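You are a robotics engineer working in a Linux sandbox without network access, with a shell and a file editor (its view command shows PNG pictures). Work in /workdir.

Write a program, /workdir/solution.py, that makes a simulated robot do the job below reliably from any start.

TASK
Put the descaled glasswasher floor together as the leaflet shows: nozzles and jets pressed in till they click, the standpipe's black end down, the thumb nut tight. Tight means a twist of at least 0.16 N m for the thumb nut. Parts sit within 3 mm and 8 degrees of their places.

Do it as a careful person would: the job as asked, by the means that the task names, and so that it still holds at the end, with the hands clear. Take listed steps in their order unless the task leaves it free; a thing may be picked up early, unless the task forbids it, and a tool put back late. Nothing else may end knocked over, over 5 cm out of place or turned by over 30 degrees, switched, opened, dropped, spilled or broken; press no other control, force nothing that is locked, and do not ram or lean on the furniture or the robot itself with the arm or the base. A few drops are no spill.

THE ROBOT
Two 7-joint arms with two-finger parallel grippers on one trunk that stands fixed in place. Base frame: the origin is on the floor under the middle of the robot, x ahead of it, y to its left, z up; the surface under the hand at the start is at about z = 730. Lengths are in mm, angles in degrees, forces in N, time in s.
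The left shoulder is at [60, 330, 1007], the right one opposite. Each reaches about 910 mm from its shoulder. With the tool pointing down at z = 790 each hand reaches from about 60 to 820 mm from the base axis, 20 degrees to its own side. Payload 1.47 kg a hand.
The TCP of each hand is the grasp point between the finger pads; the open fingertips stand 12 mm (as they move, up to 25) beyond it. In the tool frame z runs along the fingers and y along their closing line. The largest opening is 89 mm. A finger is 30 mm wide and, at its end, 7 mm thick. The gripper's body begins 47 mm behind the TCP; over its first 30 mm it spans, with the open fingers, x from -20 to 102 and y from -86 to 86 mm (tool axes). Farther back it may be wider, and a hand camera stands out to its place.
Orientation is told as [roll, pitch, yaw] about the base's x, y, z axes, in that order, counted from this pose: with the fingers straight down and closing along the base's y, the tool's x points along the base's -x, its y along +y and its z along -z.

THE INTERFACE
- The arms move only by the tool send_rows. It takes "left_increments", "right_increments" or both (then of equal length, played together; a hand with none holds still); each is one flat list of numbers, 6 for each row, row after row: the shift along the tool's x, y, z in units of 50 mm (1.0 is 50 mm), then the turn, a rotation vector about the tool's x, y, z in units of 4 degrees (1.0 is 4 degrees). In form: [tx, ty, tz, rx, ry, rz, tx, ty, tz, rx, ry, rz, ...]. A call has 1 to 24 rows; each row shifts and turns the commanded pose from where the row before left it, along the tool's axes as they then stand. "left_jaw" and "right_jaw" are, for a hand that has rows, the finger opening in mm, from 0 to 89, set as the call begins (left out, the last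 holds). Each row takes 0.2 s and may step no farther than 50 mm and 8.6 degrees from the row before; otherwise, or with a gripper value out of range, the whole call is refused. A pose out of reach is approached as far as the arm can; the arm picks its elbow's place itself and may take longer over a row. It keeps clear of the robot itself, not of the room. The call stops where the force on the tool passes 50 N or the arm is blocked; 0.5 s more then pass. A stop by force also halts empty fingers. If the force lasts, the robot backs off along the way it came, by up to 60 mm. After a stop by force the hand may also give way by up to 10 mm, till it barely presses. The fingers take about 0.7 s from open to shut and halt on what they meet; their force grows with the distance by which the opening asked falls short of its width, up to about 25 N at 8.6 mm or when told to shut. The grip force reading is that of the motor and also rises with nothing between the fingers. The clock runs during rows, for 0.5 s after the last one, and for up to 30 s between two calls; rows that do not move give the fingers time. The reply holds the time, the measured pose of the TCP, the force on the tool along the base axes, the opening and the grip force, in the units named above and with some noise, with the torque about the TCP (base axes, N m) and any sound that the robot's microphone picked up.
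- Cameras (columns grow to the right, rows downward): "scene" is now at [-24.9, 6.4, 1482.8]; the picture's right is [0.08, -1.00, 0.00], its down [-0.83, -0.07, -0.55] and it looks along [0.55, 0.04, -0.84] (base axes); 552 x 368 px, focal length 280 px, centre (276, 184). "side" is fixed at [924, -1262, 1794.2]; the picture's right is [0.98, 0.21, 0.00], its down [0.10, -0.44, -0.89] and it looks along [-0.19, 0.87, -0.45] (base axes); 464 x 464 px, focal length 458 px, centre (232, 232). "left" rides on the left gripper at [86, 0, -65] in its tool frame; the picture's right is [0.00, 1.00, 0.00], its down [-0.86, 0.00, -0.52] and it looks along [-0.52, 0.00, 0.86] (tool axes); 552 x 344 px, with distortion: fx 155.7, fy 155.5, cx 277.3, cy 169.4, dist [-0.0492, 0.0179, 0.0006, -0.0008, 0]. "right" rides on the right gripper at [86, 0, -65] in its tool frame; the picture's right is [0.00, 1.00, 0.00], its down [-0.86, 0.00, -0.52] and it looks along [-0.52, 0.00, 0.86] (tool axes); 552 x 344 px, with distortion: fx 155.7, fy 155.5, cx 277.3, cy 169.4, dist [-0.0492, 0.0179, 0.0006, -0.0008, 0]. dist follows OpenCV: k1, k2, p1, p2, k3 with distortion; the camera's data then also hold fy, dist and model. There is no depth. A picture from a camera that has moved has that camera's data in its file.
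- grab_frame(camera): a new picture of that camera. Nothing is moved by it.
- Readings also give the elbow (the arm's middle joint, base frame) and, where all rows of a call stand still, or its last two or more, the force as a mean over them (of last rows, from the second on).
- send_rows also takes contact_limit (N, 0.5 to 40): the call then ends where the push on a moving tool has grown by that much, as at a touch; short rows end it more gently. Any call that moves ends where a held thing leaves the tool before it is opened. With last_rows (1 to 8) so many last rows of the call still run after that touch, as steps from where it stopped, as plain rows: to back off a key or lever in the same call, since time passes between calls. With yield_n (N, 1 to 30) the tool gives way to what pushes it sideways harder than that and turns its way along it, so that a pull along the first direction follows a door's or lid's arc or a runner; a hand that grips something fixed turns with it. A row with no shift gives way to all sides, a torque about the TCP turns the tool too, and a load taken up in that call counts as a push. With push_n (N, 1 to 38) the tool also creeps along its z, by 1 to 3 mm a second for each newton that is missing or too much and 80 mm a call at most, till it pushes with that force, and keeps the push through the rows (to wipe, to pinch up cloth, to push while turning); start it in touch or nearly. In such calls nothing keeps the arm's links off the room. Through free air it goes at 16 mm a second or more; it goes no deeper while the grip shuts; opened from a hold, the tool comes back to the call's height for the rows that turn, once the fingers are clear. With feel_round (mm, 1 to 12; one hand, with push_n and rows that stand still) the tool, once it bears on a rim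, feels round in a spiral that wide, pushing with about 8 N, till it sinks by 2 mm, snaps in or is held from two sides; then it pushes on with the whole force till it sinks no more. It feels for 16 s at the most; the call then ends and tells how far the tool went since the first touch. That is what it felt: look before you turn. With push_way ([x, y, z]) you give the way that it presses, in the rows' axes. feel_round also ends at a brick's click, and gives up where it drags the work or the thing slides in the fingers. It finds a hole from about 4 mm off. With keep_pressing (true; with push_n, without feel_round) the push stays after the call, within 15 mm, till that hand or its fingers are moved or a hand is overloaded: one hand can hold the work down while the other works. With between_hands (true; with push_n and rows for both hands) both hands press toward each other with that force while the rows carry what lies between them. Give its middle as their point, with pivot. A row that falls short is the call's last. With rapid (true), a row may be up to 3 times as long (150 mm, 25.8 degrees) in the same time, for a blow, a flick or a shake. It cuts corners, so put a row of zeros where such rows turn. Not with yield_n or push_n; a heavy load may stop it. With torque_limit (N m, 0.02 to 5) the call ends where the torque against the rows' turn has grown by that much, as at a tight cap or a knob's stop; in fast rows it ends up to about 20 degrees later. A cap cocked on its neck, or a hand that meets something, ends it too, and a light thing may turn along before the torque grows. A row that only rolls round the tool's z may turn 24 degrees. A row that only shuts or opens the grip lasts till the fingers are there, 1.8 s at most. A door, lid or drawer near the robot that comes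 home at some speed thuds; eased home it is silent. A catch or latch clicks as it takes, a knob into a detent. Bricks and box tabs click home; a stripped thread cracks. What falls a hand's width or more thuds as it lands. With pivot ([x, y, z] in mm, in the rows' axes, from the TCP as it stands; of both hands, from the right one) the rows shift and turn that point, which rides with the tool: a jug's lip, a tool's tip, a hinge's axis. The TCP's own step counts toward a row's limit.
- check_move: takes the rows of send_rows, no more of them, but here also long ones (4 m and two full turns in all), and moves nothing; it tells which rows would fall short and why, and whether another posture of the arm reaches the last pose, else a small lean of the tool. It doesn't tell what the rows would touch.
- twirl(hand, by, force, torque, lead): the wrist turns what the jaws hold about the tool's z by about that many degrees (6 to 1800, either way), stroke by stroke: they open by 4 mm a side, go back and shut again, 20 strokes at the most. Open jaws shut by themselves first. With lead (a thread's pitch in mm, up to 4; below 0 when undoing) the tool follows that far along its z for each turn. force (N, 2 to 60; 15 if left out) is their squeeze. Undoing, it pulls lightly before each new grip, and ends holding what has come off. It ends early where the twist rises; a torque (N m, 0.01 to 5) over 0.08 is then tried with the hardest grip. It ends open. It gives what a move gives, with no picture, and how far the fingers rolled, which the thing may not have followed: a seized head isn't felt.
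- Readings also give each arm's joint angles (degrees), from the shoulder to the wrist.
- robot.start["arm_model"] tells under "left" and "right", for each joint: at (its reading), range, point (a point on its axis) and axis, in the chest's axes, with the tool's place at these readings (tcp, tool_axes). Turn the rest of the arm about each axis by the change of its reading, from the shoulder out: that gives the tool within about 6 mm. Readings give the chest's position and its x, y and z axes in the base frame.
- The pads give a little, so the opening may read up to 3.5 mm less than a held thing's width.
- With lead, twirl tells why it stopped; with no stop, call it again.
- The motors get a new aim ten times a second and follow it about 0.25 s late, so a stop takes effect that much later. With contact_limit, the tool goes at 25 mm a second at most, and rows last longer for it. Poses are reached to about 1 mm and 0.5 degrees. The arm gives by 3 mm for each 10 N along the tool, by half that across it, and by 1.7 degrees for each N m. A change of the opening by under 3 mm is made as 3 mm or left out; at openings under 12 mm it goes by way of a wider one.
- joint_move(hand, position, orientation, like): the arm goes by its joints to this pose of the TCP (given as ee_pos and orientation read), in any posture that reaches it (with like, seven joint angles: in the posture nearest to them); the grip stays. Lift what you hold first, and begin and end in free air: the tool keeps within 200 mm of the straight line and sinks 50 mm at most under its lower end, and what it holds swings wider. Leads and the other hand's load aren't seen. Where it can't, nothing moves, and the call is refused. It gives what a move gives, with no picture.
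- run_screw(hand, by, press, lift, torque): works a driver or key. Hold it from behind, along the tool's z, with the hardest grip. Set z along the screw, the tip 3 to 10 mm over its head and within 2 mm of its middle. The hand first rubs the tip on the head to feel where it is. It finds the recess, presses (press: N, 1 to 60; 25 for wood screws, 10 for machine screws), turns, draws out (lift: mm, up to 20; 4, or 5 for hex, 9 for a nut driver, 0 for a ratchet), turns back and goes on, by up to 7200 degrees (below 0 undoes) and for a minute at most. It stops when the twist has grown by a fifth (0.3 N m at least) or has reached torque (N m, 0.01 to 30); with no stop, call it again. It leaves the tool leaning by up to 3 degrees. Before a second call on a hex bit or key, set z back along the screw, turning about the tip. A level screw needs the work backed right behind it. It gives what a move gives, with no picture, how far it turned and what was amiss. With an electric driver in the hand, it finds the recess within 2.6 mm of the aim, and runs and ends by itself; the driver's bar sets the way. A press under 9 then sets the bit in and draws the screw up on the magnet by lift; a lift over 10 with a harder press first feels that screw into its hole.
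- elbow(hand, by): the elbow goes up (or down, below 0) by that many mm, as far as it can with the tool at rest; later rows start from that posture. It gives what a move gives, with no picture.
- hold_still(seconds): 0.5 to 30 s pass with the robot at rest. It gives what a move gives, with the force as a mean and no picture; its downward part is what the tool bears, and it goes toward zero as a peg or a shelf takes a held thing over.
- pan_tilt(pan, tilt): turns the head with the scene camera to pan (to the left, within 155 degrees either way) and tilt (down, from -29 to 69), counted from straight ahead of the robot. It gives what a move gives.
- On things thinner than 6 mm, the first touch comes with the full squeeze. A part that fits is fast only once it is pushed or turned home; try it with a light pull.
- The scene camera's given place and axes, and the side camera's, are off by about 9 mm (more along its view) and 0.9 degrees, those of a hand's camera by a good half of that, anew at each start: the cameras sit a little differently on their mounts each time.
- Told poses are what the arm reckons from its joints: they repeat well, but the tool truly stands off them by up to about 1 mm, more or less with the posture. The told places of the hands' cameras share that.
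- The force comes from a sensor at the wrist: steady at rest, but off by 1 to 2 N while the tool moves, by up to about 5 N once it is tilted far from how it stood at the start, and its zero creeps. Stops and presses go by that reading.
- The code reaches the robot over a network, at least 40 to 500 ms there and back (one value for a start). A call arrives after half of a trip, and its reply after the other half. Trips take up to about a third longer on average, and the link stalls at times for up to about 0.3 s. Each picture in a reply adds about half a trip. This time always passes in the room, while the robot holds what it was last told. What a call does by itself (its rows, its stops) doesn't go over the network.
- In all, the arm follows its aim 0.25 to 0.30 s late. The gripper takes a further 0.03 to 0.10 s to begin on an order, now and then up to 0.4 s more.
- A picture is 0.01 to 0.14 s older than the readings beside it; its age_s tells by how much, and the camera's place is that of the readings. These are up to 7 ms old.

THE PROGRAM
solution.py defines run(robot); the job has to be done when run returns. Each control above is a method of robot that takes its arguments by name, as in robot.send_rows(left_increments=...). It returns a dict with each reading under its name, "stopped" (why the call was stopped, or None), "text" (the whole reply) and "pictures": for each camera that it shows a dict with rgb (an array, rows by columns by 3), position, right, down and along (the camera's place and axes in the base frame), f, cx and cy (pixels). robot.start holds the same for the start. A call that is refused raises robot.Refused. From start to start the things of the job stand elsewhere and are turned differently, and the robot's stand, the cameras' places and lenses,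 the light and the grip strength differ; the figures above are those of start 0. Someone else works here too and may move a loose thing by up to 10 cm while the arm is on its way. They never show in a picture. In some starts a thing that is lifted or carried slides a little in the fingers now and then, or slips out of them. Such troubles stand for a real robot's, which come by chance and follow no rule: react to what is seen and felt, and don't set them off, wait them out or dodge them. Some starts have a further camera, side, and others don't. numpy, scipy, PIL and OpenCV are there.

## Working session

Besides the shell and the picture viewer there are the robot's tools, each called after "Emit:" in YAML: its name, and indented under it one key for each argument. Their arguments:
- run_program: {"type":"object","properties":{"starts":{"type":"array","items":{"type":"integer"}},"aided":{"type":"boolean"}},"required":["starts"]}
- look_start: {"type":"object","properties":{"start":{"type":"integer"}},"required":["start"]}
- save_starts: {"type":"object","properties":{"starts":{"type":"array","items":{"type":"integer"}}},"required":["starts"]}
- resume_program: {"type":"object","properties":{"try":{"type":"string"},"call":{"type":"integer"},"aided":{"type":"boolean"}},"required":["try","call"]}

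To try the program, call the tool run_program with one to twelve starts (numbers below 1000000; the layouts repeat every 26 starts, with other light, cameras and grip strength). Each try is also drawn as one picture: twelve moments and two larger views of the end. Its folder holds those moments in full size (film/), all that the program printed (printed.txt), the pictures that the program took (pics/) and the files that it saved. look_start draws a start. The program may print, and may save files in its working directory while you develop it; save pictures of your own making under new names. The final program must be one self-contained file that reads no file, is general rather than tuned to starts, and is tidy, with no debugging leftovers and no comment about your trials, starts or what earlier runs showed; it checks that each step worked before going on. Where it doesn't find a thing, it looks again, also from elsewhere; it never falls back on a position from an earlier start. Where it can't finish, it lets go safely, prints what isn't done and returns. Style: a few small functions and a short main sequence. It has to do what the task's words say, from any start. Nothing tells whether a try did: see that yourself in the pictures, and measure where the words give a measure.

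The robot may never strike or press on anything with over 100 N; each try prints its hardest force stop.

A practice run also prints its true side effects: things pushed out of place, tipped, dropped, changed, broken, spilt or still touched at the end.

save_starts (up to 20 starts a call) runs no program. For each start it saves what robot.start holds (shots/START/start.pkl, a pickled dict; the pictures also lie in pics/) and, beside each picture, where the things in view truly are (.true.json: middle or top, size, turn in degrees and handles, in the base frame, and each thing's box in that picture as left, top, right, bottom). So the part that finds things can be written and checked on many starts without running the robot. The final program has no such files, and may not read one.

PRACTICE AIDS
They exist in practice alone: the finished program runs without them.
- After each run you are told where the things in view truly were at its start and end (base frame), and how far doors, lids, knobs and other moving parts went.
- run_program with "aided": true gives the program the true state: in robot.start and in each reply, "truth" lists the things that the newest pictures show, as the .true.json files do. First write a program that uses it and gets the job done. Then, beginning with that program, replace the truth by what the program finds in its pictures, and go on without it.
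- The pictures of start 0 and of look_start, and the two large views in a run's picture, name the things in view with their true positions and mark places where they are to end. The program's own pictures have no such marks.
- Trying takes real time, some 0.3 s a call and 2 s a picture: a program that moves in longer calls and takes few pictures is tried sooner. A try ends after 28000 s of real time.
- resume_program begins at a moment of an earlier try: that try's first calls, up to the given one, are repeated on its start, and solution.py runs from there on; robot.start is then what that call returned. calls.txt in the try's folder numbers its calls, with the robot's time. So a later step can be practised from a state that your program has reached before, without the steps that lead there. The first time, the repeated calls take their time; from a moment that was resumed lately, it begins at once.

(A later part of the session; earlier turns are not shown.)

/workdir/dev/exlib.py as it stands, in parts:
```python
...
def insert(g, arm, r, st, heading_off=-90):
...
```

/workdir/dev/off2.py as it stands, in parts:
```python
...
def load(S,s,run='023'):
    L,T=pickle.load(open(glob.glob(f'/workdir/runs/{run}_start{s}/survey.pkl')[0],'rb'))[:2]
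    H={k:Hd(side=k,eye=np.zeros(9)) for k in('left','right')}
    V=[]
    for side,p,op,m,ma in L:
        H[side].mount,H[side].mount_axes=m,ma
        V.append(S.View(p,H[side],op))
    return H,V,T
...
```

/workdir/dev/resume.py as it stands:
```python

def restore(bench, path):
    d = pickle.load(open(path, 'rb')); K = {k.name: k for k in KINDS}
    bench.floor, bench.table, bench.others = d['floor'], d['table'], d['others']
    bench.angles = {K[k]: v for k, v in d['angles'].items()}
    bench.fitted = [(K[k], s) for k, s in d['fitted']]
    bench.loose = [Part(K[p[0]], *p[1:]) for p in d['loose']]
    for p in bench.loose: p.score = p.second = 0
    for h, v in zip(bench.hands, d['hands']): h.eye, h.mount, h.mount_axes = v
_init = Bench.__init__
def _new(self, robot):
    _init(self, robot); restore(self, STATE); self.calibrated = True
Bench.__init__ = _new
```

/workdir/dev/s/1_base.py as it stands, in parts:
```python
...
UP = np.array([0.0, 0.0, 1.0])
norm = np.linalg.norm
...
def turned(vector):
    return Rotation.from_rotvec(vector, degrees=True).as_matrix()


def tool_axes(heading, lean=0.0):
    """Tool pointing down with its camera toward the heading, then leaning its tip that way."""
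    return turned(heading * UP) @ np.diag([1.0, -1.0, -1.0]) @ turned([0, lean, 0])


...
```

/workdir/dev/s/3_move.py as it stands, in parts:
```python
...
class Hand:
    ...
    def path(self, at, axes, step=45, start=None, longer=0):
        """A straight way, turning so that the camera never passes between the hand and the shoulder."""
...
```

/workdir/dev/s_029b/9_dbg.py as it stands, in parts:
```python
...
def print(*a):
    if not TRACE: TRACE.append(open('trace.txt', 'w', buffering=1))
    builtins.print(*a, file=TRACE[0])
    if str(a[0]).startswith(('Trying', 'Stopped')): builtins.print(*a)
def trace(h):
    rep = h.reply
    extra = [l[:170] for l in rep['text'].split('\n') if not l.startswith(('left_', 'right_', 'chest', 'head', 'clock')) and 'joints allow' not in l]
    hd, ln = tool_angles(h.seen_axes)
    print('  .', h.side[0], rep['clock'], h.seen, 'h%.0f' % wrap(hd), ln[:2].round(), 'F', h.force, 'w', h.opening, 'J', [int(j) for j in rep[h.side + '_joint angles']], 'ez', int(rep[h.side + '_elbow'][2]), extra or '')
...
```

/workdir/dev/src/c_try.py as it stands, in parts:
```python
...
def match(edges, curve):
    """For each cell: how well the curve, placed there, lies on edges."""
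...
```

```bash
cd /workdir/dev && cat s/2_see.py
```

```text
# ---------------------------------------------------------------- pictures

# A hand's eye: the camera's shift and turn on its mount, how far bright things bloom, and the arm's offset from its readings.
SHIFT, TURN, BLOOM, OFFSET = slice(0, 3), slice(3, 6), 6, slice(7, 9)


class View:
    """A picture of a hand's camera, with the gripper masked out."""

    def __init__(self, picture, hand, opening):
        self.hand, self.opening = hand, opening
        self.rgb = cv2.GaussianBlur(picture['rgb'].astype(np.float32), (0, 0), 0.6)
        self.focal = np.array([picture['f'], picture.get('fy', picture['f'])])
        self.middle = np.array([picture['cx'], picture['cy']])
        self.dist = picture.get('dist', np.zeros(5))
        self.told = np.array(picture['position'], float)
        self.told_axes = np.column_stack([picture[k] for k in ('right', 'down', 'along')])
        self.axes = self.told_axes @ hand.mount_axes.T
        self.mask_gripper()
        table = self.rgb[(self.free > 0) & (self.rgb[..., 2] > self.rgb[..., 0] + 12)]
        tones = np.log((self.rgb + 8) / ((np.median(table, 0) if len(table) else 120) + 8))
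        self.tones = np.float32(tones @ [[1, 0, 0], [-1, -1, 1], [0, 1, 0]])

    def mask_gripper(self):
        self.free = np.ones(self.rgb.shape[:2], np.float32)
        self.free[-80:] = 0
        for side in (1, -1):
            for low, high, thick in ((0, 19, 7), (19, 40, 13), (40, 70, 45)):
                corners = [[x, side * (self.opening / 2 + y), fingertip(self.opening) - z]
                           for x in (-15, 15) for y in (0, thick) for z in (low, high)]
                self.hide(self.tcp() + corners @ self.axes.T)

    def hide(self, points):
        hull = cv2.convexHull(np.round(self.pixel(points)).astype(np.int32))
        cv2.fillConvexPoly(self.free, hull, 0)
        cv2.polylines(self.free, [hull], True, 0, 4)

    def tcp(self):
        return self.told + [*self.hand.eye[OFFSET], 0] - self.axes @ self.hand.mount

    def camera(self):
        """The camera's true place and axes."""
        eye = self.hand.eye
        return self.told + [*eye[OFFSET], 0] + self.told_axes @ eye[SHIFT], self.told_axes @ turned(eye[TURN])

    def pixel(self, points):
        place, axes = self.camera()
        d = (points - place) @ axes
        depth = np.maximum(d[..., 2], 0.35 * norm(d, axis=-1))
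        x, y = d[..., 0] / depth, d[..., 1] / depth
        k1, k2, p1, p2, k3 = self.dist
        r2 = x * x + y * y
        gain = 1 + r2 * (k1 + r2 * (k2 + r2 * k3)) + 2 * (p1 * y + p2 * x)
        return np.stack([x * gain + p2 * r2, y * gain + p1 * r2], -1) * self.focal + self.middle

    @staticmethod
    def read(image, pixels):
        values = cv2.remap(image, np.float32(pixels).reshape(-1, pixels.shape[-2], 2), None, cv2.INTER_LINEAR)
        return values.reshape(pixels.shape[:-1] + image.shape[2:])

    def normals(self, curve):
        pixels = self.pixel(curve[:, 0])
        along = self.pixel(curve[:, 0] + 0.1 * curve[:, 1]) - pixels
        along /= norm(along, axis=1, keepdims=True) + 1e-9
        return pixels, along[:, ::-1] * [1, -1]

    def contrast(self, curve):
        """How much the picture changes across a curve, from 0 to 1."""
        pixels, normals = self.normals(curve)
        seen = self.read(self.free, pixels) > 0.99
        change = norm(self.read(self.rgb, pixels + normals) - self.read(self.rgb, pixels - normals), axis=1)
        return np.sum(np.minimum(change / 30, 1)[seen]) / max(seen.sum(), 0.3 * len(seen))

    def edges(self, curve, reach):
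        """For each point of a curve: the nearest strong edge, its normal to the dark side and its weight (nan if hidden)."""
        pixels, normals = self.normals(curve)
        steps = np.arange(-reach - 0.75, reach + 0.8, 0.25)
        across = pixels[:, None] + steps[:, None] * normals[:, None]
        aside = normals[:, None, ::-1] * [0.7, -0.7]
        colours = sum(self.read(self.rgb, across + k * aside) for k in (-1, 0, 1)) / 3
        change, steps = colours[:, 4:] - colours[:, :-4], steps[3:-3]
        slope = norm(change, axis=2)
        a, b, c = slope[:, :-2], slope[:, 1:-1], slope[:, 2:]
        peaks = b * ((b >= a) & (b > c)) * np.exp(-0.5 * (steps / reach) ** 2)
        best = np.arange(len(curve)), peaks.argmax(1)
        shift = steps[best[1]] + 0.125 * np.clip((a - c)[best] / np.minimum((a - 2 * b + c)[best], -1e-6), -1, 1)
        weights = np.where(self.read(self.free, across).min(1) > 0.99, np.clip((peaks[best] - 2) / 12, 0, 1), np.nan)
        darker = np.where(change[:, 1:-1][best].sum(1) < 0, 1, -1)
        return pixels + shift[:, None] * normals, darker[:, None] * normals, weights


def fit(views, model, start, slack, reaches=(3, 2, 1.5)):
    """Fits a shape to the edges seen; model(view, values) gives that view's curve as a function of the values.

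    Gives the values and, for each view, the share of the curve that was found."""
    values = start = np.array(start, float)
    for reach in reaches:
        shapes = [model(view, values) for view in views]
        found = [view.edges(shape(values), reach) for view, shape in zip(views, shapes)]
        weights = np.nan_to_num(np.concatenate([weight for _, _, weight in found]))

        def misses(v):
            return [np.sum((view.pixel(shape(v)[:, 0]) - pixels) * normals, 1) + view.hand.eye[BLOOM]
                    for view, shape, (pixels, normals, _) in zip(views, shapes, found)]

        def errors(step):
            return np.r_[weights * np.concatenate(misses(values + step)), 0.3 * (values + step - start) / slack]

        values = values + least_squares(errors, 0 * values, loss='cauchy', f_scale=0.2 * reach, max_nfev=12).x
    return values, np.array([np.nansum(weight * (abs(miss) < 0.7)) / max(np.isfinite(weight).sum(), 0.3 * len(weight))
                             for miss, (_, _, weight) in zip(misses(values), found)])


def fit_part(views, kind, pose, start, slack, reaches=(3, 1.5, 1.5), filled=(), focus=None):
    """Fits pose(values) -> (origin, frame) of a part. Blur lets small parts look a little thinner or thicker."""
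    length, radius = np.max(kind.profile, 0)

    def model(view, values):
        origin, frame = pose(values[:-1])
        curve = outline(kind, frame.T @ (view.camera()[0] - origin), filled)
        if focus is not None:
            curve = np.vstack([curve] + 5 * [curve[abs(curve[:, 0, 0] - focus) < 26]])
        swell = (curve - length / 2 * UP) * [[0 if kind.bar else 1 / max(radius, 10)], [0]]
        return lambda v: moved(curve + v[-1] * swell, *pose(v[:-1]))

    values, found = fit(views, model, [*start, -0.1], np.r_[slack, 0.5], reaches)
    return values[:-1], found


def fit_floor(views, floor, reaches=(3, 2, 1.5)):
    return fit(views, lambda view, _: lambda v: placed(FLOOR, *v), floor, np.array([3, 3, 1]), reaches)


def calibrate(views, hands, floor):
    """Fits the plate's place together with each hand's eye."""
    def model(view, _):
        def shape(v):
            view.hand.eye = v[3:].reshape(2, 9)[hands.index(view.hand)]
            return placed(FLOOR, *v[:3])
        return shape

    slack = np.r_[20, 20, 10, [3, 3, 6, 0.4, 0.4, 0.4, 0.3, 0.5, 0.5] * 2]
    fits = [fit(views, model, np.r_[floor + a * UP, np.zeros(18)], slack, np.geomspace(22, 1.3, 14)) for a in (0, 90, 180, 270)]
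    values, found = max(fits, key=lambda result: result[1].sum())
    print('CAL', values, found, np.array([r[1].mean() for r in fits]))  # dbg
    if found.min() < 0.55:
        raise Trouble('the floor plate was not found')
    hands[0].eye, hands[1].eye = values[3:].reshape(2, 9)
    return values[:3]


# ---------------------------------------------------------------- the table from above

CELL = 2.0
GRID = np.stack(np.meshgrid(np.arange(200, 1060, CELL), np.arange(-750, 750, CELL), indexing='ij'), -1)


def cells(points):
    return np.clip(np.round((points[..., :2] - GRID[0, 0]) / CELL), 0, np.array(GRID.shape[:2]) - 1).astype(np.int32)


def disc(radius):
    size = int(radius / CELL)
    return np.uint8(norm(np.mgrid[-size:size + 1, -size:size + 1], axis=0) * CELL <= radius)


def relief(blocks):
    """A map of heights."""
    heights = np.zeros(GRID.shape[:2], np.float32)
    for block in sorted(blocks, key=lambda block: block[0, 0, 2]):
        cv2.fillConvexPoly(heights, cv2.convexHull(cells(block[:, 0])[:, ::-1].copy()), block[0, 0, 2])
    return heights


def from_above(views, z):
    """The level z as all views show it together: its colours, and its edges by their doubled angle."""
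    points = np.dstack([GRID, np.full(GRID.shape[:2], z)])[::4, ::4]
    total = np.zeros(GRID.shape[:2] + (6,), np.float32)
    for view in views:
        rays = (points - view.told) / norm(points - view.told, axis=2, keepdims=True)
        coarse = np.dstack([view.pixel(points), rays[..., 2] ** 4 * (rays @ view.told_axes[:, 2] > 0.4)])
        fine = view.read(np.float32(coarse), np.mgrid[:GRID.shape[1], :GRID.shape[0]].T / 4)
        weight = view.read(view.free, fine[..., :2]) * fine[..., 2]
        colours = view.read(view.tones, fine[..., :2])
        dx, dy = np.gradient(colours * np.float32([0.8, 0.8, 1.7]), axis=(0, 1))
        edges = np.sum((dx + 1j * dy) ** 2, 2)
        edges /= abs(edges) + 0.01
        total += weight[..., None] * np.dstack([colours, edges.real, edges.imag, np.ones_like(weight)])
    colours = np.where(total[..., 5:] > 0.01, total[..., :3] / (total[..., 5:] + 1e-9), 9)
    return colours, total[..., 3:5] / (total[..., 5:] + 0.02)


def likeness(colours, colour):
    return np.exp(-0.5 * np.sum(((colours - colour) / (np.array([0.2, 0.2, 0.5]) + 0.25 * np.abs(colour))) ** 2, -1))


def gathered(image, curve, weights=1.0):
    """For each cell: the mean of the image along the curve, placed there."""
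    offsets = np.round(curve[:, 0, :2] / CELL).astype(int)
    size = abs(offsets).max(0)
    stencil = np.zeros(2 * size + 1)
    np.add.at(stencil, tuple((offsets + size).T), weights / len(curve))
    return cv2.filter2D(np.float32(image), -1, stencil, borderType=cv2.BORDER_CONSTANT)


def search(level, rim, face, colour, headings=(0,)):
    """For each cell: how well a thing with that rim and coloured face shows there, and at which heading."""
    colours, edges = level
    alike = likeness(colours, colour)
    best, angle = np.zeros((2,) + GRID.shape[:2])
    for heading in headings:
        curve = placed(rim, 0, 0, heading)
        across = -(curve[:, 1, 0] + 1j * curve[:, 1, 1]) ** 2
        score = gathered(edges[..., 0], curve, across.real) + gathered(edges[..., 1], curve, across.imag)
        score *= gathered(alike, placed(face, 0, 0, heading))
        best, angle = np.maximum(best, score), np.where(score > best, heading, angle)
    return np.array([best, angle])


def peak(scores, angles, allowed=1):
    cell = np.unravel_index((scores * allowed).argmax(), scores.shape)
    return (scores * allowed)[cell], np.r_[GRID[cell], angles[cell]]


def find_table(views):
    colours, _ = from_above(views, TABLE)
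    blue = cv2.morphologyEx(np.uint8(norm(colours[..., :2], axis=2) < 0.2) * (colours[..., 2] > -1), cv2.MORPH_OPEN, disc(6))
    patches = cv2.findContours(blue, cv2.RETR_EXTERNAL, cv2.CHAIN_APPROX_SIMPLE)[0]
    patches = [patch for patch in patches if cv2.contourArea(patch) * CELL ** 2 > 150 ** 2]
    if not patches:
        raise Trouble('the table was not found')
    return cv2.fillConvexPoly(0 * blue, cv2.convexHull(np.vstack(patches)), 1)


def find_floor(views, headings):
    colours, edges = from_above(views, PLATE)
    level = colours, cv2.GaussianBlur(edges, (0, 0), 1.5)
    return peak(*search(level, FLOOR, rectangle(130, 50, 0), (0.15, -0.1, 0.3), headings))[1]


def find_leaflet(views, free, floor):
    """The leaflet that stands behind the work, as steps that rise from the foot of its front."""
    foot, face = segment([0, -210, 0], [0, 210, 0], 4), segment([9, -210, 0], [9, 210, 0], 4)
    colours, edges = from_above(views, TABLE + 2)
    level = colours, cv2.GaussianBlur(edges, (0, 0), 1)
    score, place = peak(*search(level, foot, face, (0.45, -0.35, 0.15), np.arange(-40, 40, 1.5)), free * (GRID[..., 0] > floor[0]))
    print('LEAF', place, round(score, 2))  # dbg
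    if score < 0.05:
        raise Trouble('the leaflet was not found')
    return [placed(rectangle(97 * (1 - k / 20), 215, TABLE + 13.3 * (k + 1), 4) + [[97, 0, 0], [0, 0, 0]], *place) for k in range(20)]


def find_rack(views, free):
    rim = rectangle(115, 45, RACK, 4)
    edges = np.vstack([rim] + [circle([x, y, 0], 4.5, 10) for x in (-90, -30, 30, 90) for y in (-25, 25)])
    score, place = peak(*search(from_above(views, RACK), edges, rectangle(100, 10, 0), (0.08, -0.02, -0.3), range(0, 180, 2)), free)
    print('RACK', place, round(score, 2))  # dbg
    return [placed(rim, *place)] if score > 0.15 else []


def part_scores(views, kind, level):
    length, radius = np.max(kind.profile, 0)
    if kind.bar:
        rim = np.vstack([rectangle(135, kind.bar[0], 0, 5), circle([0, 0, 0], radius), circle([0, 0, 0], kind.bore, 12)])
        face = rectangle(130, kind.bar[0] - 5, 0)
        return search(from_above(views, level + kind.bar[1]), rim, face, kind.colour, np.arange(0, 180, 1.5))
    if kind in CARRIER:
        rim, face = circle([0, 0, 0], radius), circle([0, 0, 0], radius / 2)
        return search(from_above(views, level + (13 if kind is NOZZLE else 8)), rim, face, kind.colour)
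    top, inner = (11, 7) if kind is LID else (length, kind.bore)
    rim = np.vstack([circle([0, 0, 0], r, int(2 * r) + 6) for r in (radius, inner)])
    return search(from_above(views, level + top), rim, circle([0, 0, 0], (radius + inner) / 2), kind.colour)


def find_parts(views, kinds, levels, fallen):
    """Finds one part for each entry of kinds, the clearest first. Kinds that fell are sought above the table, too."""
    scores = {(kind, level): part_scores(views, kind, level) * room for kind in set(kinds)
              for level, room in levels.items() if level == TABLE or kind in fallen}
    kinds, parts, free = list(kinds), [], 1
    while kinds:
        kind, level = max((key for key in scores if key[0] in kinds), key=lambda key: peak(*scores[key], free)[0] * (2 if key[0].bar else 1))
        score, place = peak(*scores[kind, level], free)
        if score < 0.08:
            break
        kinds.remove(kind)
        parts.append(Part(kind, *place, level=level))
        free = free * (cv2.dilate(relief(parts[-1].blocks()), disc(6)) == 0)
        parts[-1].score = score  # dbg
    for part in parts: part.second = peak(*scores[part.kind, TABLE], free)[0]  # dbg
    return parts


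# ---------------------------------------------------------------- parts from close by

def shadow(view, part, corner, size):
    """The share of each pixel of a patch that a part covers."""
    rings = view.pixel(np.array([moved(circle([0, 0, h], r, 16), part.origin, part.frame)[:, 0] for h, r in part.kind.profile]))
    rings = np.round((rings - corner + 0.5) * 4 - 0.5).astype(np.int32)
    image = np.zeros((4 * size, 4 * size), np.float32)
    for a, b in zip(rings, rings[1:]):
        cv2.fillConvexPoly(image, cv2.convexHull(np.vstack([a, b])), 1)
    return cv2.GaussianBlur(cv2.resize(image, (size, size), interpolation=cv2.INTER_AREA), (0, 0), 1)


def fit_patch(view, part, size=64):
    """Fits a nozzle or jet to its coloured patch: standing, upside down, and lying in eight ways. Gives (misfit, part) for each."""
    corner, channel = np.round(view.pixel(part.middle)).astype(int) - size // 2, 0 if part.kind is NOZZLE else 1
    pixels = corner + np.mgrid[:size, :size].T
    rgb, free = view.read(view.rgb, pixels), view.read(view.free, pixels)
    tint = cv2.morphologyEx(rgb[..., channel] - np.delete(rgb, channel, 2).max(2), cv2.MORPH_TOPHAT, disc(28))
    full = max(np.percentile(tint[size // 3:-size // 3, size // 3:-size // 3], 93), 15)
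    seen = np.clip(2 * tint / full - 0.3, 0, 1)

    def miss(place, tilt):
        return ((shadow(view, Part(part.kind, *place, tilt, part.level), corner, size) - seen) * free).ravel()

    fits = []
    for tilt, heading in [(0, 0), (180, 0)] + [(90, a) for a in range(0, 360, 45)]:
        place = np.array([part.x, part.y, heading], float)
        for _ in range(7):
            slopes = np.column_stack([(miss(place + d, tilt) - miss(place - d, tilt)) / 2 for d in np.diag([1, 1, 8.0])])
            place -= np.linalg.solve(slopes.T @ slopes + 0.1 * np.eye(3), slopes.T @ miss(place, tilt)) * [1, 1, 8]
        fits.append((np.sum(miss(place, tilt) ** 2), Part(part.kind, *place, tilt, part.level)))
    return fits


def refine(view, part, reaches):
    """Fits a resting part to the edges. Gives it with the share of its outline that shows."""
    def pose(v):
        return part.at(*v).origin, part.at(*v).frame

    place, found = fit_part([view], part.kind, pose, [part.x, part.y, part.heading], [3, 3, 0.01 if part.round else 8], reaches)
    return part.at(*place), found[0]


def shows_bore(view, part):
    """The head of a nozzle or jet has a dark bore; its stem has none."""
    part, _ = refine(view, part, (2, 1.5))
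    middle, ring = (view.read(view.rgb.max(2), view.pixel(circle(part.origin + part.length * UP, radius, 16)[:, 0]))
                    for radius in (np.linspace(0, 1.4, 16)[:, None], part.radius / 2))
    print('  BORE', round(float(middle.min() / np.median(ring)), 2))  # dbg
    return middle.min() < 0.88 * np.median(ring)


def locate(views, part):
    """Measures how a loose part rests; the last view has to show it there."""
    if part.kind in CARRIER:
        fits = [fit_patch(view, part) for view in views]
        best = np.sum([[misfit for misfit, _ in each] for each in fits], 0).argmin()
        print('  REST', np.sum([[misfit for misfit, _ in each] for each in fits], 0).round())  # dbg
        if best < 2:
            best = 0 if shows_bore(views[0], fits[0][0][1]) else 1
        part = fits[-1][best][1]
    part, found = refine(views[-1], part, (2, 1.5) if part.kind in CARRIER else (5, 3, 1.5))
    print('  LOCATE', part.kind.name, part.tilt, np.array([part.x, part.y, part.heading]), np.array([found]), part.level)  # dbg
    if found < 0.35:
        raise Trouble(f'the {part.kind.name} is not where it was')
    return part


def measure_arm(view, arm, filled, focus=None):
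    """An arm on the spindle turns freely and may stay tipped a little."""
    def pose(v):
        frame = turned(v[2] * UP) @ turned([0, v[3], 0])
        return np.array([v[0], v[1], arm.level + 9 + 0.25 * abs(v[3])]) - 9 * frame[:, 2], frame

    curve, fits = outline(arm.kind, arm.frame.T @ (view.told - arm.origin), filled), []
    for tip in (0, -2.5, 2.5):
        start = max(([arm.x, arm.y, arm.heading + a, tip] for a in np.arange(-25, 25, 0.5)),
                    key=lambda v: view.contrast(moved(curve, *pose(v))))
        fits.append(fit_part([view], arm.kind, pose, start, [0.7, 0.7, 5, 1.5], (2, 1.5, 1.5), filled, focus))
    values, found = max(fits, key=lambda result: result[1][0] - 0.01 * abs(result[0][3]))
    print('  ARM', values, found, [(round(float(v[3]), 1), round(float(f[0]), 2)) for v, f in fits])  # dbg
    if found[0] < 0.2:
        raise Trouble(f'the {arm.kind.name} does not show on the spindle')
    return arm.at(*values[:3])
```

```bash
cd /workdir/dev && cat ev.sh; ls ../runs | tail -30; grep -n "Trying" ../runs/031_start59/trace.txt | head; n=$(grep -n "Trying" ../runs/031_start59/trace.txt | head -1 | cut -d: -f1); sed -n "$((n-22)),$((n+14))p" ../runs/031_start59/trace.txt | cut -c1-220
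```

```text
#!/bin/bash
# ev.sh RUN PATTERN BEFORE : key events before each match
f=/workdir/runs/$1/trace.txt
grep -E "picture|REST|BORE|LOCATE|PLAN|Trying|  TOUCH \[|SET|OFFER|HELD|LOWER|FLOOR|stopped|  ARM" $f | awk '/picture/{p=$3;next}{print p, $0}' | sed -E "s/np.float64//g; s/  +/ /g; s/(REST \[\([^)]*\), \([^)]*\), \([^)]*\), \([^)]*\)).*/\1/; s/ J \[[^]]*\] ez [0-9]+//; s/; the commanded pose.*//; s/the force on the tool changed by as much as was asked/TOUCH/; s/\] \[\(.*//" | grep -B${3:-6} -E "$2" | cut -c1-170
029_start18
029_start19
029_start20
029_start30
029_start32
029_start35
030_start17
030_start18
030_start21
030_start22
030_start23
030_start24
030_start25
030_start27
030_start30
030_start32
030_start33
030_start6
031_start25
031_start36
031_start37
031_start38
031_start39
031_start40
031_start41
031_start42
031_start45
031_start46
031_start47
031_start59
152:Trying again: it found no way there; nothing moved
204:Trying again: it found no way there; nothing moved
207:Trying again: it found no way there; nothing moved
210:Trying again: it found no way there; nothing moved
213:Trying again: it found no way there; nothing moved
216:Trying again: it found no way there; nothing moved
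219:Trying again: it found no way there; nothing moved
222:Trying again: it found no way there; nothing moved
  . r 176.5 [587.64  65.29 790.  ] h30 [0. 0.] F [ 0.4 -0.4  0.4] w 58.8 J [16, 53, 30, 73, -27, 60, 20] ez 1146 
  WAY 25 0 0
  . r 177.5 [588.34  65.79 814.9 ] h30 [0. 0.] F [ 0.1 -0.4  0.3] w 58.8 J [16, 51, 30, 72, -26, 62, 19] ez 1156 
  . r 180.7 [ 398.34 -449.81 1001.7 ] h-0 [ 0. -0.] F [ 0.3 -0.3  0. ] w 58.8 J [-31, -23, 10, 133, 4, 69, -23] ez 1297 
DONE filter cup 2 clock 63.3 180.7
  WAY 0 0 0
  . r 184.5 [ 775.54 -194.71  821.6 ] h-41 [-20. -23.] F [ 0.3 -0.2  0.4] w 69.6 J [6, 52, 17, 70, -51, 51, 87] ez 1145 
  . r 186.3 [ 775.54 -193.21  821.9 ] h-41 [-20. -23.] F [ 0.3 -0.5  0.6] w 69.6 J [6, 52, 17, 70, -51, 52, 87] ez 1145 
  . picture 20
  LOCATE filter cup 0 [ 802.93 -218.71    0.  ] [0.59] 730.0
PLANS [np.float64(6.8)]
PLAN filter cup 0 right lean 40 h 15 gap 16 0.0 (np.float64(6.8), 40, (-100, -85), 30)
  WAY 0 0 0
  . r 189.5 [ 798.04 -219.81  842.3 ] h15 [ 10. -39.] F [ 0.5 -0.2 -0.2] w 63.6 J [-20, 50, 31, 88, -58, 11, 32] ez 1158 
  . r 190.5 [ 798.14 -219.71  842.6 ] h15 [ 10. -39.] F [ 0.  -0.3  0.1] w 63.6 J [-20, 50, 31, 88, -58, 11, 32] ez 1158 
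  . picture 21
  LOCATE filter cup 0 [ 803.39 -219.71    0.  ] [0.53] 730.0
  . r 191.6 [ 798.34 -220.91  816.9 ] h15 [ 10. -38.] F [ 0.4 -1.1 -0.1] w 63.6 J [-19, 53, 30, 86, -62, 10, 35] ez 1144 
  . r 193.4 [ 798.84 -220.91  787.9 ] h15 [ 10. -39.] F [ 0.3 -0.3 -0.2] w 63.6 J [-16, 56, 26, 84, -64, 7, 38] ez 1128 
  . r 195.1 [ 798.64 -220.71  787.6 ] h15 [ 10. -39.] F [ 0.2 -0.1  0.1] w 48.0 J [-16, 56, 26, 84, -64, 7, 38] ez 1128 
  WAY 0 0 0
  . r 198.1 [ 399.14 -449.41 1000.1 ] h0 [-0.  0.] F [ 0.  -0.3  0.4] w 48.0 J [-135, 39, 129, 131, -30, 77, 8] ez 1254 
Trying again: it found no way there; nothing moved
  . r 199.0 [ 399.54 -449.81 1000.4 ] h0 [-0.  0.] F [ 0.2 -0.4  0. ] w 48.0 J [-135, 39, 129, 131, -30, 77, 8] ez 1253 
SET DOWN 560.0 -470.0 330
  WAY 0 0 0
  . r 204.3 [ 555.64 -468.01  803.5 ] h-30 [-20. -34.] F [ 0.2 -0.2 -0.2] w 48.0 J [-139, -33, 120, 145, -28, -25, 56] ez 1237 
  . r 206.5 [ 555.84 -468.21  788.5 ] h-30 [-20. -34.] F [ 0.3 -0.5  0.9] w 48.0 J [-141, -37, 122, 144, -27, -27, 57] ez 1223 ["stopped in row 6 (right hand): the force on the tool changed by as much as was asked; the c
  . r 207.7 [ 555.84 -468.21  788.4 ] h-30 [-20. -34.] F [ 0.2 -0.4  0.6] w 59.7 J [-141, -37, 122, 144, -27, -27, 57] ez 1223 
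  WAY 25 0 0
  . r 208.7 [ 555.54 -467.11  813.  ] h-30 [-20. -34.] F [ 0.1 -0.3  0.3] w 60.0 J [-137, -31, 119, 145, -29, -23, 55] ez 1244 
  . r 210.9 [ 399.24 -449.11  999.7 ] h0 [-0. -0.] F [-0.3 -0.2 -0.1] w 59.7 J [-131, 43, 127, 131, -34, 80, 11] ez 1241 
  . r 214.4 [ 400.04 -450.41 1000.2 ] h-0 [-0.  0.] F [ 0.3 -0.1  0.3] w 59.7 J [-18, -22, -1, 133, 0, 69, -18] ez 1298 
  . l 217.7 [500.63 499.79 955.3 ] h-90 [0. 0.] F [0.2 0.2 0.1] w 88.8 J [-11, 1, -9, 117, 0, 61, -111] ez 1298 
  . l 218.7 [500.33 499.79 955.3 ] h-90 [0. 0.] F [ 0.3  0.  -0.1] w 88.8 J [-11, 1, -9, 117, 0, 61, -111] ez 1298 
  . picture 22
  . l 220.4 [500.83 409.39 956.6 ] h-90 [-30.  -0.] F [0.6 0.1 0.1] w 88.8 J [-13, 5, -10, 114, 29, 75, -125] ez 1294 
```

```bash
cd /workdir/dev && grep -n "Trying" ../runs/031_start47/trace.txt | head; n=$(grep -n "no way there" ../runs/031_start47/trace.txt | head -1 | cut -d: -f1); sed -n "$((n-16)),$((n+24))p" ../runs/031_start47/trace.txt | cut -c1-220
```

```text
522:Trying again: the fingers missed the nozzle
571:Trying again: the fingers missed the nozzle
1430:Trying again: the fingers met something at the jet
1480:Trying again: it found no way there; nothing moved
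  LOCATE jet 90 [553.88 176.32  18.23] [0.9] 730.0
PLANS [np.float64(40.4), np.float64(18.0), np.float64(46.5)]
PLAN jet 90 left lean 40 h 18 gap 10 3.4 None
  WAY 0 0 0
  . l 1316.0 [550.96 181.12 815.4 ] h-72 [-38. -12.] F [-1.3 -2.5 -0.8] w 29.4 J [-66, 55, 69, 132, -36, 19, -49] ez 1156 
  . l 1317.0 [551.16 181.12 815.2 ] h-72 [-38. -12.] F [-1.  -2.2 -0.7] w 29.4 J [-66, 55, 69, 132, -36, 19, -49] ez 1156 
  . picture 117
  REST [43. 47.  7.  7. 87. 62. 60. 58. 69. 49.]
  LOCATE jet 90 [553.64 176.06  16.68] [0.81] 730.0
  . l 1318.2 [550.66 181.32 789.6 ] h-73 [-38. -11.] F [-1.2 -1.9 -0.9] w 29.4 J [-63, 58, 65, 131, -38, 17, -51] ez 1143 
  . l 1320.2 [550.16 180.52 759.6 ] h-73 [-38. -11.] F [-2.1 -2.9  0.3] w 29.4 J [-60, 60, 60, 129, -39, 14, -52] ez 1130 
  . l 1321.5 [550.66 181.72 759.6 ] h-73 [-38. -11.] F [-1.2 -1.4 -0.7] w 20.1 J [-60, 60, 60, 129, -39, 14, -52] ez 1130 
SET DOWN 560.0 130.0 90
  WAY 25 0 0
  . l 1324.7 [550.36 181.42 784.4 ] h-73 [-38. -11.] F [-1.1 -1.7 -1.3] w 20.1 J [-63, 58, 65, 130, -38, 17, -52] ez 1142 
  . l 1327.7 [399.76 450.32 999.  ] h0 [-0.  0.] F [-0.9 -1.3 -0.9] w 20.1 J [-139, 35, 131, 131, -26, 76, 4] ez 1265 
Trying again: it found no way there; nothing moved
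  . l 1328.6 [400.16 450.42 999.2 ] h0 [-0.  0.] F [-1.  -1.3 -1. ] w 20.1 J [-139, 36, 131, 131, -26, 76, 4] ez 1265 
SET DOWN 520.0 490.0 150
  WAY 0 0 0
  . l 1333.8 [516.66 484.02 773.7 ] h60 [ 34. -20.] F [-0.8 -1.1 -0.8] w 20.1 J [-142, -28, 127, 135, -86, 8, 137] ez 1249 
  . l 1335.9 [517.56 483.72 759.5 ] h60 [ 34. -20.] F [-0.6 -0.9 -1.3] w 20.1 J [-143, -32, 127, 133, -89, 6, 142] ez 1238 ["stopped in row 6 (left hand): the force on the tool changed by as much as was asked; the comman
  . l 1337.2 [516.46 484.12 759.5 ] h60 [ 34. -20.] F [-0.6 -0.8 -0.9] w 31.9 J [-143, -32, 127, 133, -90, 6, 143] ez 1238 
  WAY 25 0 0
  . l 1338.2 [516.46 484.02 784.  ] h60 [ 34. -20.] F [-0.5 -0.9 -1.7] w 31.9 J [-141, -26, 125, 136, -83, 9, 132] ez 1257 
  . l 1341.0 [ 399.86  449.72 1000.3 ] h-0 [-0.  0.] F [-0.7 -0.9 -0.5] w 31.9 J [-138, 37, 130, 131, -28, 76, 6] ez 1260 
  . l 1344.4 [ 399.86  450.32 1000.6 ] h0 [ 0. -0.] F [-0.7 -1.4 -1. ] w 31.9 J [-18, -22, 0, 133, 0, 69, -19] ez 1298 
  . l 1347.7 [470.66 499.92 955.1 ] h-90 [-0.  0.] F [-0.2 -1.5 -1.1] w 88.3 J [-9, -4, -12, 123, 0, 60, -112] ez 1303 
  . l 1348.7 [470.46 499.92 955.1 ] h-90 [-0. -0.] F [-0.5 -1.6 -1. ] w 88.3 J [-9, -4, -12, 123, 0, 60, -111] ez 1302 
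  . picture 118
  . l 1350.4 [471.16 410.42 955.4 ] h-90 [-30.  -0.] F [-0.8 -1.3 -0.7] w 88.3 J [-9, 0, -15, 120, 27, 74, -126] ez 1300 
  . l 1351.5 [470.36 409.82 954.9 ] h-90 [-30.  -0.] F [-0.5 -1.5 -0.5] w 88.3 J [-9, 0, -15, 121, 27, 74, -126] ez 1300 
  . picture 119
  . l 1353.6 [469.56 129.72 954.2 ] h-90 [-30.   0.] F [-0.7 -1.9 -0.5] w 88.3 J [8, -6, 5, 130, 37, 53, -97] ez 1304 
  . l 1354.6 [469.46 130.12 954.4 ] h-90 [-30.  -0.] F [-0.6 -1.6 -0.7] w 88.3 J [8, -6, 5, 131, 37, 53, -98] ez 1304 
  . picture 120
  . l 1358.3 [399.76 450.62 999.5 ] h-0 [-0.  0.] F [-0.2 -1.3 -0.9] w 88.3 J [-20, -22, 0, 133, 0, 69, -20] ez 1297 
  . r 1361.5 [ 469.74 -500.32  954.8 ] h90 [ 0. -0.] F [0.2 0.1 0.4] w 88.7 J [-11, -4, -10, 123, 0, 60, -112] ez 1303 
  . r 1362.6 [ 469.54 -500.12  954.6 ] h90 [ 0. -0.] F [0.  0.4 0.1] w 88.3 J [-11, -4, -10, 123, 0, 60, -112] ez 1302 
  . picture 121
  . r 1364.3 [ 470.44 -409.92  954.9 ] h90 [30. -0.] F [ 0.5  0.1 -0.1] w 88.7 J [-11, 0, -13, 121, 27, 74, -126] ez 1300 
```

```bash
cd /workdir/dev && sed -n "184,226p" ../runs/031_start59/trace.txt | cut -c1-200; tail -30 ../runs/031_start59/calls.txt | cut -c1-250
```

```text
LEAF [898.   12.   -2.5] 0.51
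RACK [610. 384.   0.] 0.56
STOCK 17 of 17 arm(602,292) 0.73/0.27 arm(642,208) 0.65/0.29 nut(452,-142) 0.84/0.28 washer(524,-204) 0.72/0.02 nozzle(496,500) 0.72/0.11 cup(562,-472) 0.69/0.31 jet(446,362) 0.65/0.02 jet(458,454) 0.
  WAY 0 0 0
  . r 259.2 [ 554.64 -457.01  827.6 ] h-66 [-14.  -6.] F [-0.3 -0.8  0.5] w 69.9 J [-18, 14, 7, 125, -26, 33, 75] ez 1277 
  . r 260.2 [ 554.34 -456.41  827.4 ] h-66 [-13.  -6.] F [ 0.2 -0.5  0.3] w 69.6 J [-18, 14, 7, 126, -26, 33, 75] ez 1277 
  . picture 28
  LOCATE filter cup 0 [ 559.46 -471.6    -0.  ] [0.47] 730.0
PLANS [np.float64(6.8)]
PLAN filter cup 0 right lean 40 h 345 gap 16 0.0 (np.float64(6.8), 40, (-100, -85), 30)
  WAY 0 0 0
  . r 263.2 [ 554.44 -471.61  841.8 ] h-15 [-11. -39.] F [ 0.  -1.6  0.4] w 63.6 J [-45, 15, 23, 126, -145, 0, 135] ez 1277 
  . r 264.2 [ 554.84 -470.21  842.2 ] h-15 [-10. -39.] F [ 0.1 -0.6  0.2] w 63.6 J [-45, 15, 23, 126, -144, 0, 134] ez 1277 
  . picture 29
  LOCATE filter cup 0 [ 560.45 -473.3    -0.  ] [0.53] 730.0
  . r 265.3 [ 555.64 -472.31  816.7 ] h-15 [-10. -39.] F [-0.1 -0.5  0.1] w 63.6 J [-48, 19, 27, 126, -148, 3, 136] ez 1268 
  . r 267.1 [ 555.84 -472.71  787.3 ] h-15 [-10. -39.] F [-0.1 -0.4  0.2] w 63.6 J [-50, 24, 29, 126, -151, 8, 138] ez 1255 
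  . r 269.0 [ 555.74 -472.61  787.3 ] h-15 [-10. -39.] F [ 0.2 -0.6  0.3] w 46.5 J [-50, 24, 29, 126, -151, 8, 138] ez 1255 
  WAY 0 0 0
  . r 271.4 [ 400.24 -450.31 1000.4 ] h0 [-0.  0.] F [ 0.2 -0.4 -0.1] w 46.5 J [41, 19, -76, 103, -160, -72, 140] ez 1279 
Trying again: it found no way there; nothing moved
  . r 272.3 [ 400.34 -450.51 1000.2 ] h0 [-0.  0.] F [ 0.  -0.5 -0.1] w 46.5 J [41, 19, -76, 103, -160, -72, 140] ez 1279 
SET DOWN 560.0 -470.0 330
Trying again: it found no way there; nothing moved
  . r 277.1 [ 400.34 -450.51 1000.3 ] h0 [-0.  0.] F [ 0.1 -0.5  0. ] w 46.5 J [41, 19, -76, 103, -160, -72, 140] ez 1279 
SET DOWN 560.0 -470.0 330
Trying again: it found no way there; nothing moved
  . r 281.9 [ 400.34 -450.51 1000.3 ] h0 [-0.  0.] F [ 0.2 -0.6 -0.1] w 46.5 J [41, 19, -76, 103, -160, -72, 140] ez 1279 
SET DOWN 560.0 -470.0 330
Trying again: it found no way there; nothing moved
  . r 286.7 [ 400.34 -450.51 1000.3 ] h0 [-0.  0.] F [ 0.2 -0.4  0. ] w 46.5 J [41, 19, -76, 103, -160, -72, 140] ez 1279 
SET DOWN 560.0 -470.0 330
Trying again: it found no way there; nothing moved
  . r 291.3 [ 400.34 -450.51 1000.3 ] h0 [-0.  0.] F [ 0.1 -0.4  0. ] w 46.5 J [41, 19, -76, 103, -160, -72, 140] ez 1279 
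SET DOWN 560.0 -470.0 330
Trying again: it found no way there; nothing moved
  . r 296.0 [ 400.34 -450.51 1000.3 ] h0 [-0.  0.] F [ 0.1 -0.5  0. ] w 46.5 J [41, 19, -76, 103, -160, -72, 140] ez 1279 
SET DOWN 560.0 -470.0 330
Trying again: it found no way there; nothing moved
Stopped, as the filter cup gave too much trouble. Not fitted: filter cup, strainer lid, strainer lid, bush, wash arm, nozzle, nozzle, nozzle, nozzle, spacer, rinse arm, jet, jet, jet, jet, washer, thu
  . r 300.6 [ 400.34 -450.51 1000.3 ] h0 [-0.  0.] F [ 0.  -0.3 -0.1] w 46.5 J [41, 19, -76, 103, -160, -72, 140] ez 1279 
SET DOWN 560.0 -470.0 330
119 224.7 s send_rows
120 224.8 s grab_frame
121 228.3 s send_rows
122 231.6 s send_rows
123 232.6 s send_rows
124 232.7 s grab_frame
125 234.4 s send_rows
126 235.4 s send_rows
127 235.5 s grab_frame
128 237.6 s send_rows
129 238.6 s send_rows
130 238.7 s grab_frame
131 242.1 s send_rows
132 259.2 s send_rows
133 260.2 s send_rows
134 260.3 s grab_frame
135 263.2 s send_rows
136 264.2 s send_rows
137 264.3 s grab_frame
138 265.3 s send_rows
139 267.1 s send_rows
140 269.0 s send_rows
141 271.4 s send_rows
142 272.3 s send_rows
143 277.1 s send_rows
144 281.9 s send_rows
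145 286.7 s send_rows
146 291.3 s send_rows
147 296.0 s send_rows
148 300.6 s send_rows
```

```bash
cd /workdir && cp solution.py dev/sol_031.py && cat dev/res.sh && cat > solution.py <<'EOF'
import numpy as np
def run(robot):
    print(robot.start['right_joint angles'], robot.start['right_ee_pos'], robot.start['right_opening'])
    like=[-19, -22, 0, 133, 0, 68, -19]
    for pos, ori in (([400,-450,1000],[0,0,180]), ([450,-450,1000],[0,0,180]), ([400,-450,1080],[0,0,180]), ([520,-450,1080],[0,0,180]), ([550,-450,1000],[0,-30,180]), ([550,-450,1100],[0,40,180]), ([600,-400,950],[0,0,180]), ([400,-450,900],[0,0,180]), ([400,-450,1000],[0,0,90])):
        try:
            r=robot.joint_move(hand='right', position=pos, orientation=ori, like=like)
            print('OK', pos, ori, r['right_joint angles'], r['right_opening'], r['text'][:600]); break
        except robot.Refused as e:
            print('refused', pos, ori, e)
EOF
```

```text
#!/bin/bash
# res.sh RUNPREFIX N [extra]: build for resuming after N parts; prints the call number
d=$(ls -d /workdir/runs/$1* | head -1)
cd /workdir/dev; (cat s/[1-9]*.py resume.py; echo "STATE = '$d/state$2.pkl'"; [ -n "$3" ] && cat $3) > ../solution.py
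python3 - $d $2 <<'P'
import sys,re
d,n=sys.argv[1],int(sys.argv[2]); clock=0
for l in open(d+'/trace.txt'):
    m=re.match(r'  \. [lr] ([\d.]+) ',l)
    if m: clock=float(m[1])
    if (n==0 and l.startswith('STOCK')) or re.match(r'DONE .* %d clock'%n,l): break
print(d,'clock',clock)
P
```

Emit:
resume_program:
  try: "031_start59"
  call: 141

```text
start 59: the program ran to its end; ended at 273 s after 9 calls; force stops 0; side effects: gw cup1 is still touched; picture: runs/032_start59/film.png
truly, at the start (base frame, mm): glasswasher floor middle [694.0, -11.0, 799.0], turned -175.0 degrees; filter cup middle [613.0, -255.0, 750.0], turned -177.0 degrees; strainer lid middle [461.0, -444.0, 741.0], turned -5.0 degrees; filter cup middle [805.0, -217.0, 750.0], turned 45.0 degrees; strainer lid middle [600.0, -380.0, 741.0], turned 167.0 degrees; standpipe middle [548.0, -278.0, 759.0], turned -154.0 degrees; bearing bush middle [864.0, -440.0, 737.0], turned -70.0 degrees; wash arm middle [642.0, 209.0, 739.0], turned -5.0 degrees; spacer middle [707.0, -245.0, 737.0], turned 0.0 degrees; rinse arm middle [601.0, 292.0, 738.0], turned 3.0 degrees; thrust washer middle [523.0, -204.0, 734.0], turned 169.0 degrees; wash nozzle middle [669.0, 475.0, 740.0], turned -151.0 degrees; wash nozzle middle [790.0, 384.0, 740.0], turned 86.0 degrees; wash nozzle middle [498.0, 502.0, 740.0], turned 3.0 degrees; wash nozzle middle [593.0, 534.0, 740.0], turned -74.0 degrees; rinse jet middle [444.0, 360.0, 737.0], turned 149.0 degrees
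truly, at the end (base frame, mm): glasswasher floor middle [694.0, -11.0, 799.0], turned -175.0 degrees; filter cup middle [588.0, 65.0, 757.0], turned -163.0 degrees; strainer lid middle [461.0, -444.0, 741.0], turned -5.0 degrees; filter cup middle [381.0, -450.0, 967.0], turned 20.0 degrees; strainer lid middle [600.0, -380.0, 741.0], turned 167.0 degrees; standpipe middle [611.0, -102.0, 766.0], turned -142.0 degrees; bearing bush middle [864.0, -440.0, 737.0], turned -70.0 degrees; wash arm middle [642.0, 209.0, 739.0], turned -5.0 degrees; spacer middle [707.0, -245.0, 737.0], turned 0.0 degrees; rinse arm middle [601.0, 292.0, 738.0], turned 3.0 degrees; thrust washer middle [523.0, -204.0, 734.0], turned 169.0 degrees; wash nozzle middle [669.0, 475.0, 740.0], turned -151.0 degrees; wash nozzle middle [498.0, 502.0, 740.0], turned 3.0 degrees; wash nozzle middle [593.0, 534.0, 740.0], turned -74.0 degrees; rinse jet middle [444.0, 360.0, 737.0], turned 149.0 degrees; rinse jet middle [459.0, 453.0, 737.0], turned -70.0 degrees
[42.0, 18.8, -76.0, 103.8, -161.0, -72.4, 140.7] [400.3, -449.4, 999.6] 46.5
refused [400, -450, 1000] [0, 0, 180] it found no way there; nothing moved
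refused [450, -450, 1000] [0, 0, 180] it found no way there; nothing moved
refused [400, -450, 1080] [0, 0, 180] it found no way there; nothing moved
refused [520, -450, 1080] [0, 0, 180] it found no way there; nothing moved
refused [550, -450, 1000] [0, -30, 180] it found no way there; nothing moved
refused [550, -450, 1100] [0, 40, 180] it found no way there; nothing moved
refused [600, -400, 950] [0, 0, 180] it found no way there; nothing moved
refused [400, -450, 900] [0, 0, 180] it found no way there; nothing moved
refused [400, -450, 1000] [0, 0, 90] it found no way there; nothing moved
```

```bash
cd /workdir/dev && cp sol_031.py ../solution.py && cat > t35.py <<'EOF'
import re,glob,numpy as np,sys
sys.path.insert(0,'/workdir')
from sol_031 import turned, tool_axes, norm, UP
import builtins
rows=[]
for f in glob.glob('/workdir/runs/03[01]_*/trace.txt')+glob.glob('/workdir/runs/029_*/trace.txt'):
    for l in open(f):
        m=re.match(r'  \. ([lr]) [\d.]+ \[(.*?)\] h(-?\d+) \[(.*?)\] F \[.*?\] w [\d.]+ J \[(.*?)\] ez (\d+)',l)
        if m: rows.append([1 if m[1]=='l' else -1,*map(float,m[2].split()),float(m[3]),*map(float,m[4].split()),*map(float,m[5].split(',')),float(m[6])])
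R=np.array(rows); R=np.unique(np.round(R),axis=0); print(R.shape)
at=R[:,1:4]; axes=np.array([turned([r[5],r[6],0])@tool_axes(r[4]) for r in R]); J=R[:,7:14]
sh=np.c_[0*R[:,0]+60,330*R[:,0],0*R[:,0]+1007]
np.savez('/tmp/kin.npz',at=at,axes=axes,J=J,sh=sh,ez=R[:,14])
z=axes[:,:,2]; fl=at-247*z-sh
aside=fl-np.sum(fl*z,1,keepdims=True)*z
W=fl-76*aside/norm(aside,axis=1,keepdims=True); s=norm(W,axis=1)
for U,F in ((297,352),(297,360),(297,345)):
    a=np.arccos(np.clip((s*s+F*F-U*U)/(2*s*F),-1,1))
    u=W/s[:,None]; dn=-UP+u*u[:,2:3]; dn/=norm(dn,axis=1,keepdims=True)
    fore=u*np.cos(a)[:,None]+dn*np.sin(a)[:,None]
    bend=np.degrees(np.arccos(np.sum(fore*z,1)))
    ok=(J[:,5]>-1)&(J[:,5]<40)
    e=bend-J[:,5]
    print(U,F,ok.sum(),np.percentile(e[ok],[1,10,50,90,99]).round(1))
for lo,hi in ((-90,-1),(-1,5),(5,10),(10,15),(15,20),(20,25),(25,30),(30,40)):
    k=(J[:,5]>=lo)&(J[:,5]<hi); print(lo,hi,k.sum(),np.percentile(bend[k],[0,10,50,90,100]).round() if k.any() else '')
EOF
python3 t35.py; python3 - <<'EOF'
import pickle,glob
s=pickle.load(open(sorted(glob.glob('/workdir/shots/*/start.pkl'))[0],'rb'))
for j in s['arm_model']['right']['joints'] if 'joints' in s['arm_model']['right'] else [s['arm_model']['right']]: print(j)
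EOF
```

```text
(21069, 15)
297 352 5753 [ 1.1  8.1 12.5 14.6 24.6]
297 360 5753 [ 0.8  7.8 12.8 14.8 24.5]
297 345 5753 [ 1.4  8.2 12.2 14.7 24.6]
-90 -1 134 [ 3.  4.  6. 18. 81.]
-1 5 106 [ 8. 10. 12. 20. 22.]
5 10 98 [11. 14. 19. 29. 39.]
10 15 189 [16. 19. 25. 30. 41.]
15 20 292 [18. 25. 30. 36. 81.]
20 25 591 [21. 29. 35. 38. 85.]
25 30 841 [23. 32. 38. 42. 57.]
30 40 3643 [31. 42. 48. 52. 64.]
{'at': [82.41, -24.72, -51.08, 124.78, -19.94, 72.46, -139.77], 'range': [[-175.0, 175.0], [-116.0, 118.0], [-175.0, 175.0], [-3.0, 181.0], [-175.0, 175.0], [-95.0, 178.0], [-175.0, 175.0]], 'point': [[60.0, -330.0, 0.0], [60.0, -330.0, 0.0], [43.8, -451.4, 266.2], [88.3, -427.1, 279.9], [371.1, -221.9, 245.8], [371.1, -221.9, 245.8], [429.0, -172.8, 148.7]], 'axis': [[0.0, 0.0, 1.0], [-0.9912, 0.1321, 0.0], [-0.0553, -0.4145, 0.9084], [-0.5293, 0.7836, 0.3253], [0.7269, 0.6166, -0.3025], [-0.6468, 0.7626, 0.0003], [-0.001, -0.0005, -1.0]], 'slides': [False, False, False, False, False, False, False], 'tcp': [428.8, -172.8, -1.1], 'tool_axes': [[-1.0, -0.0012, 0.001], [-0.0012, 1.0, -0.0005], [-0.001, -0.0005, -1.0]]}
```

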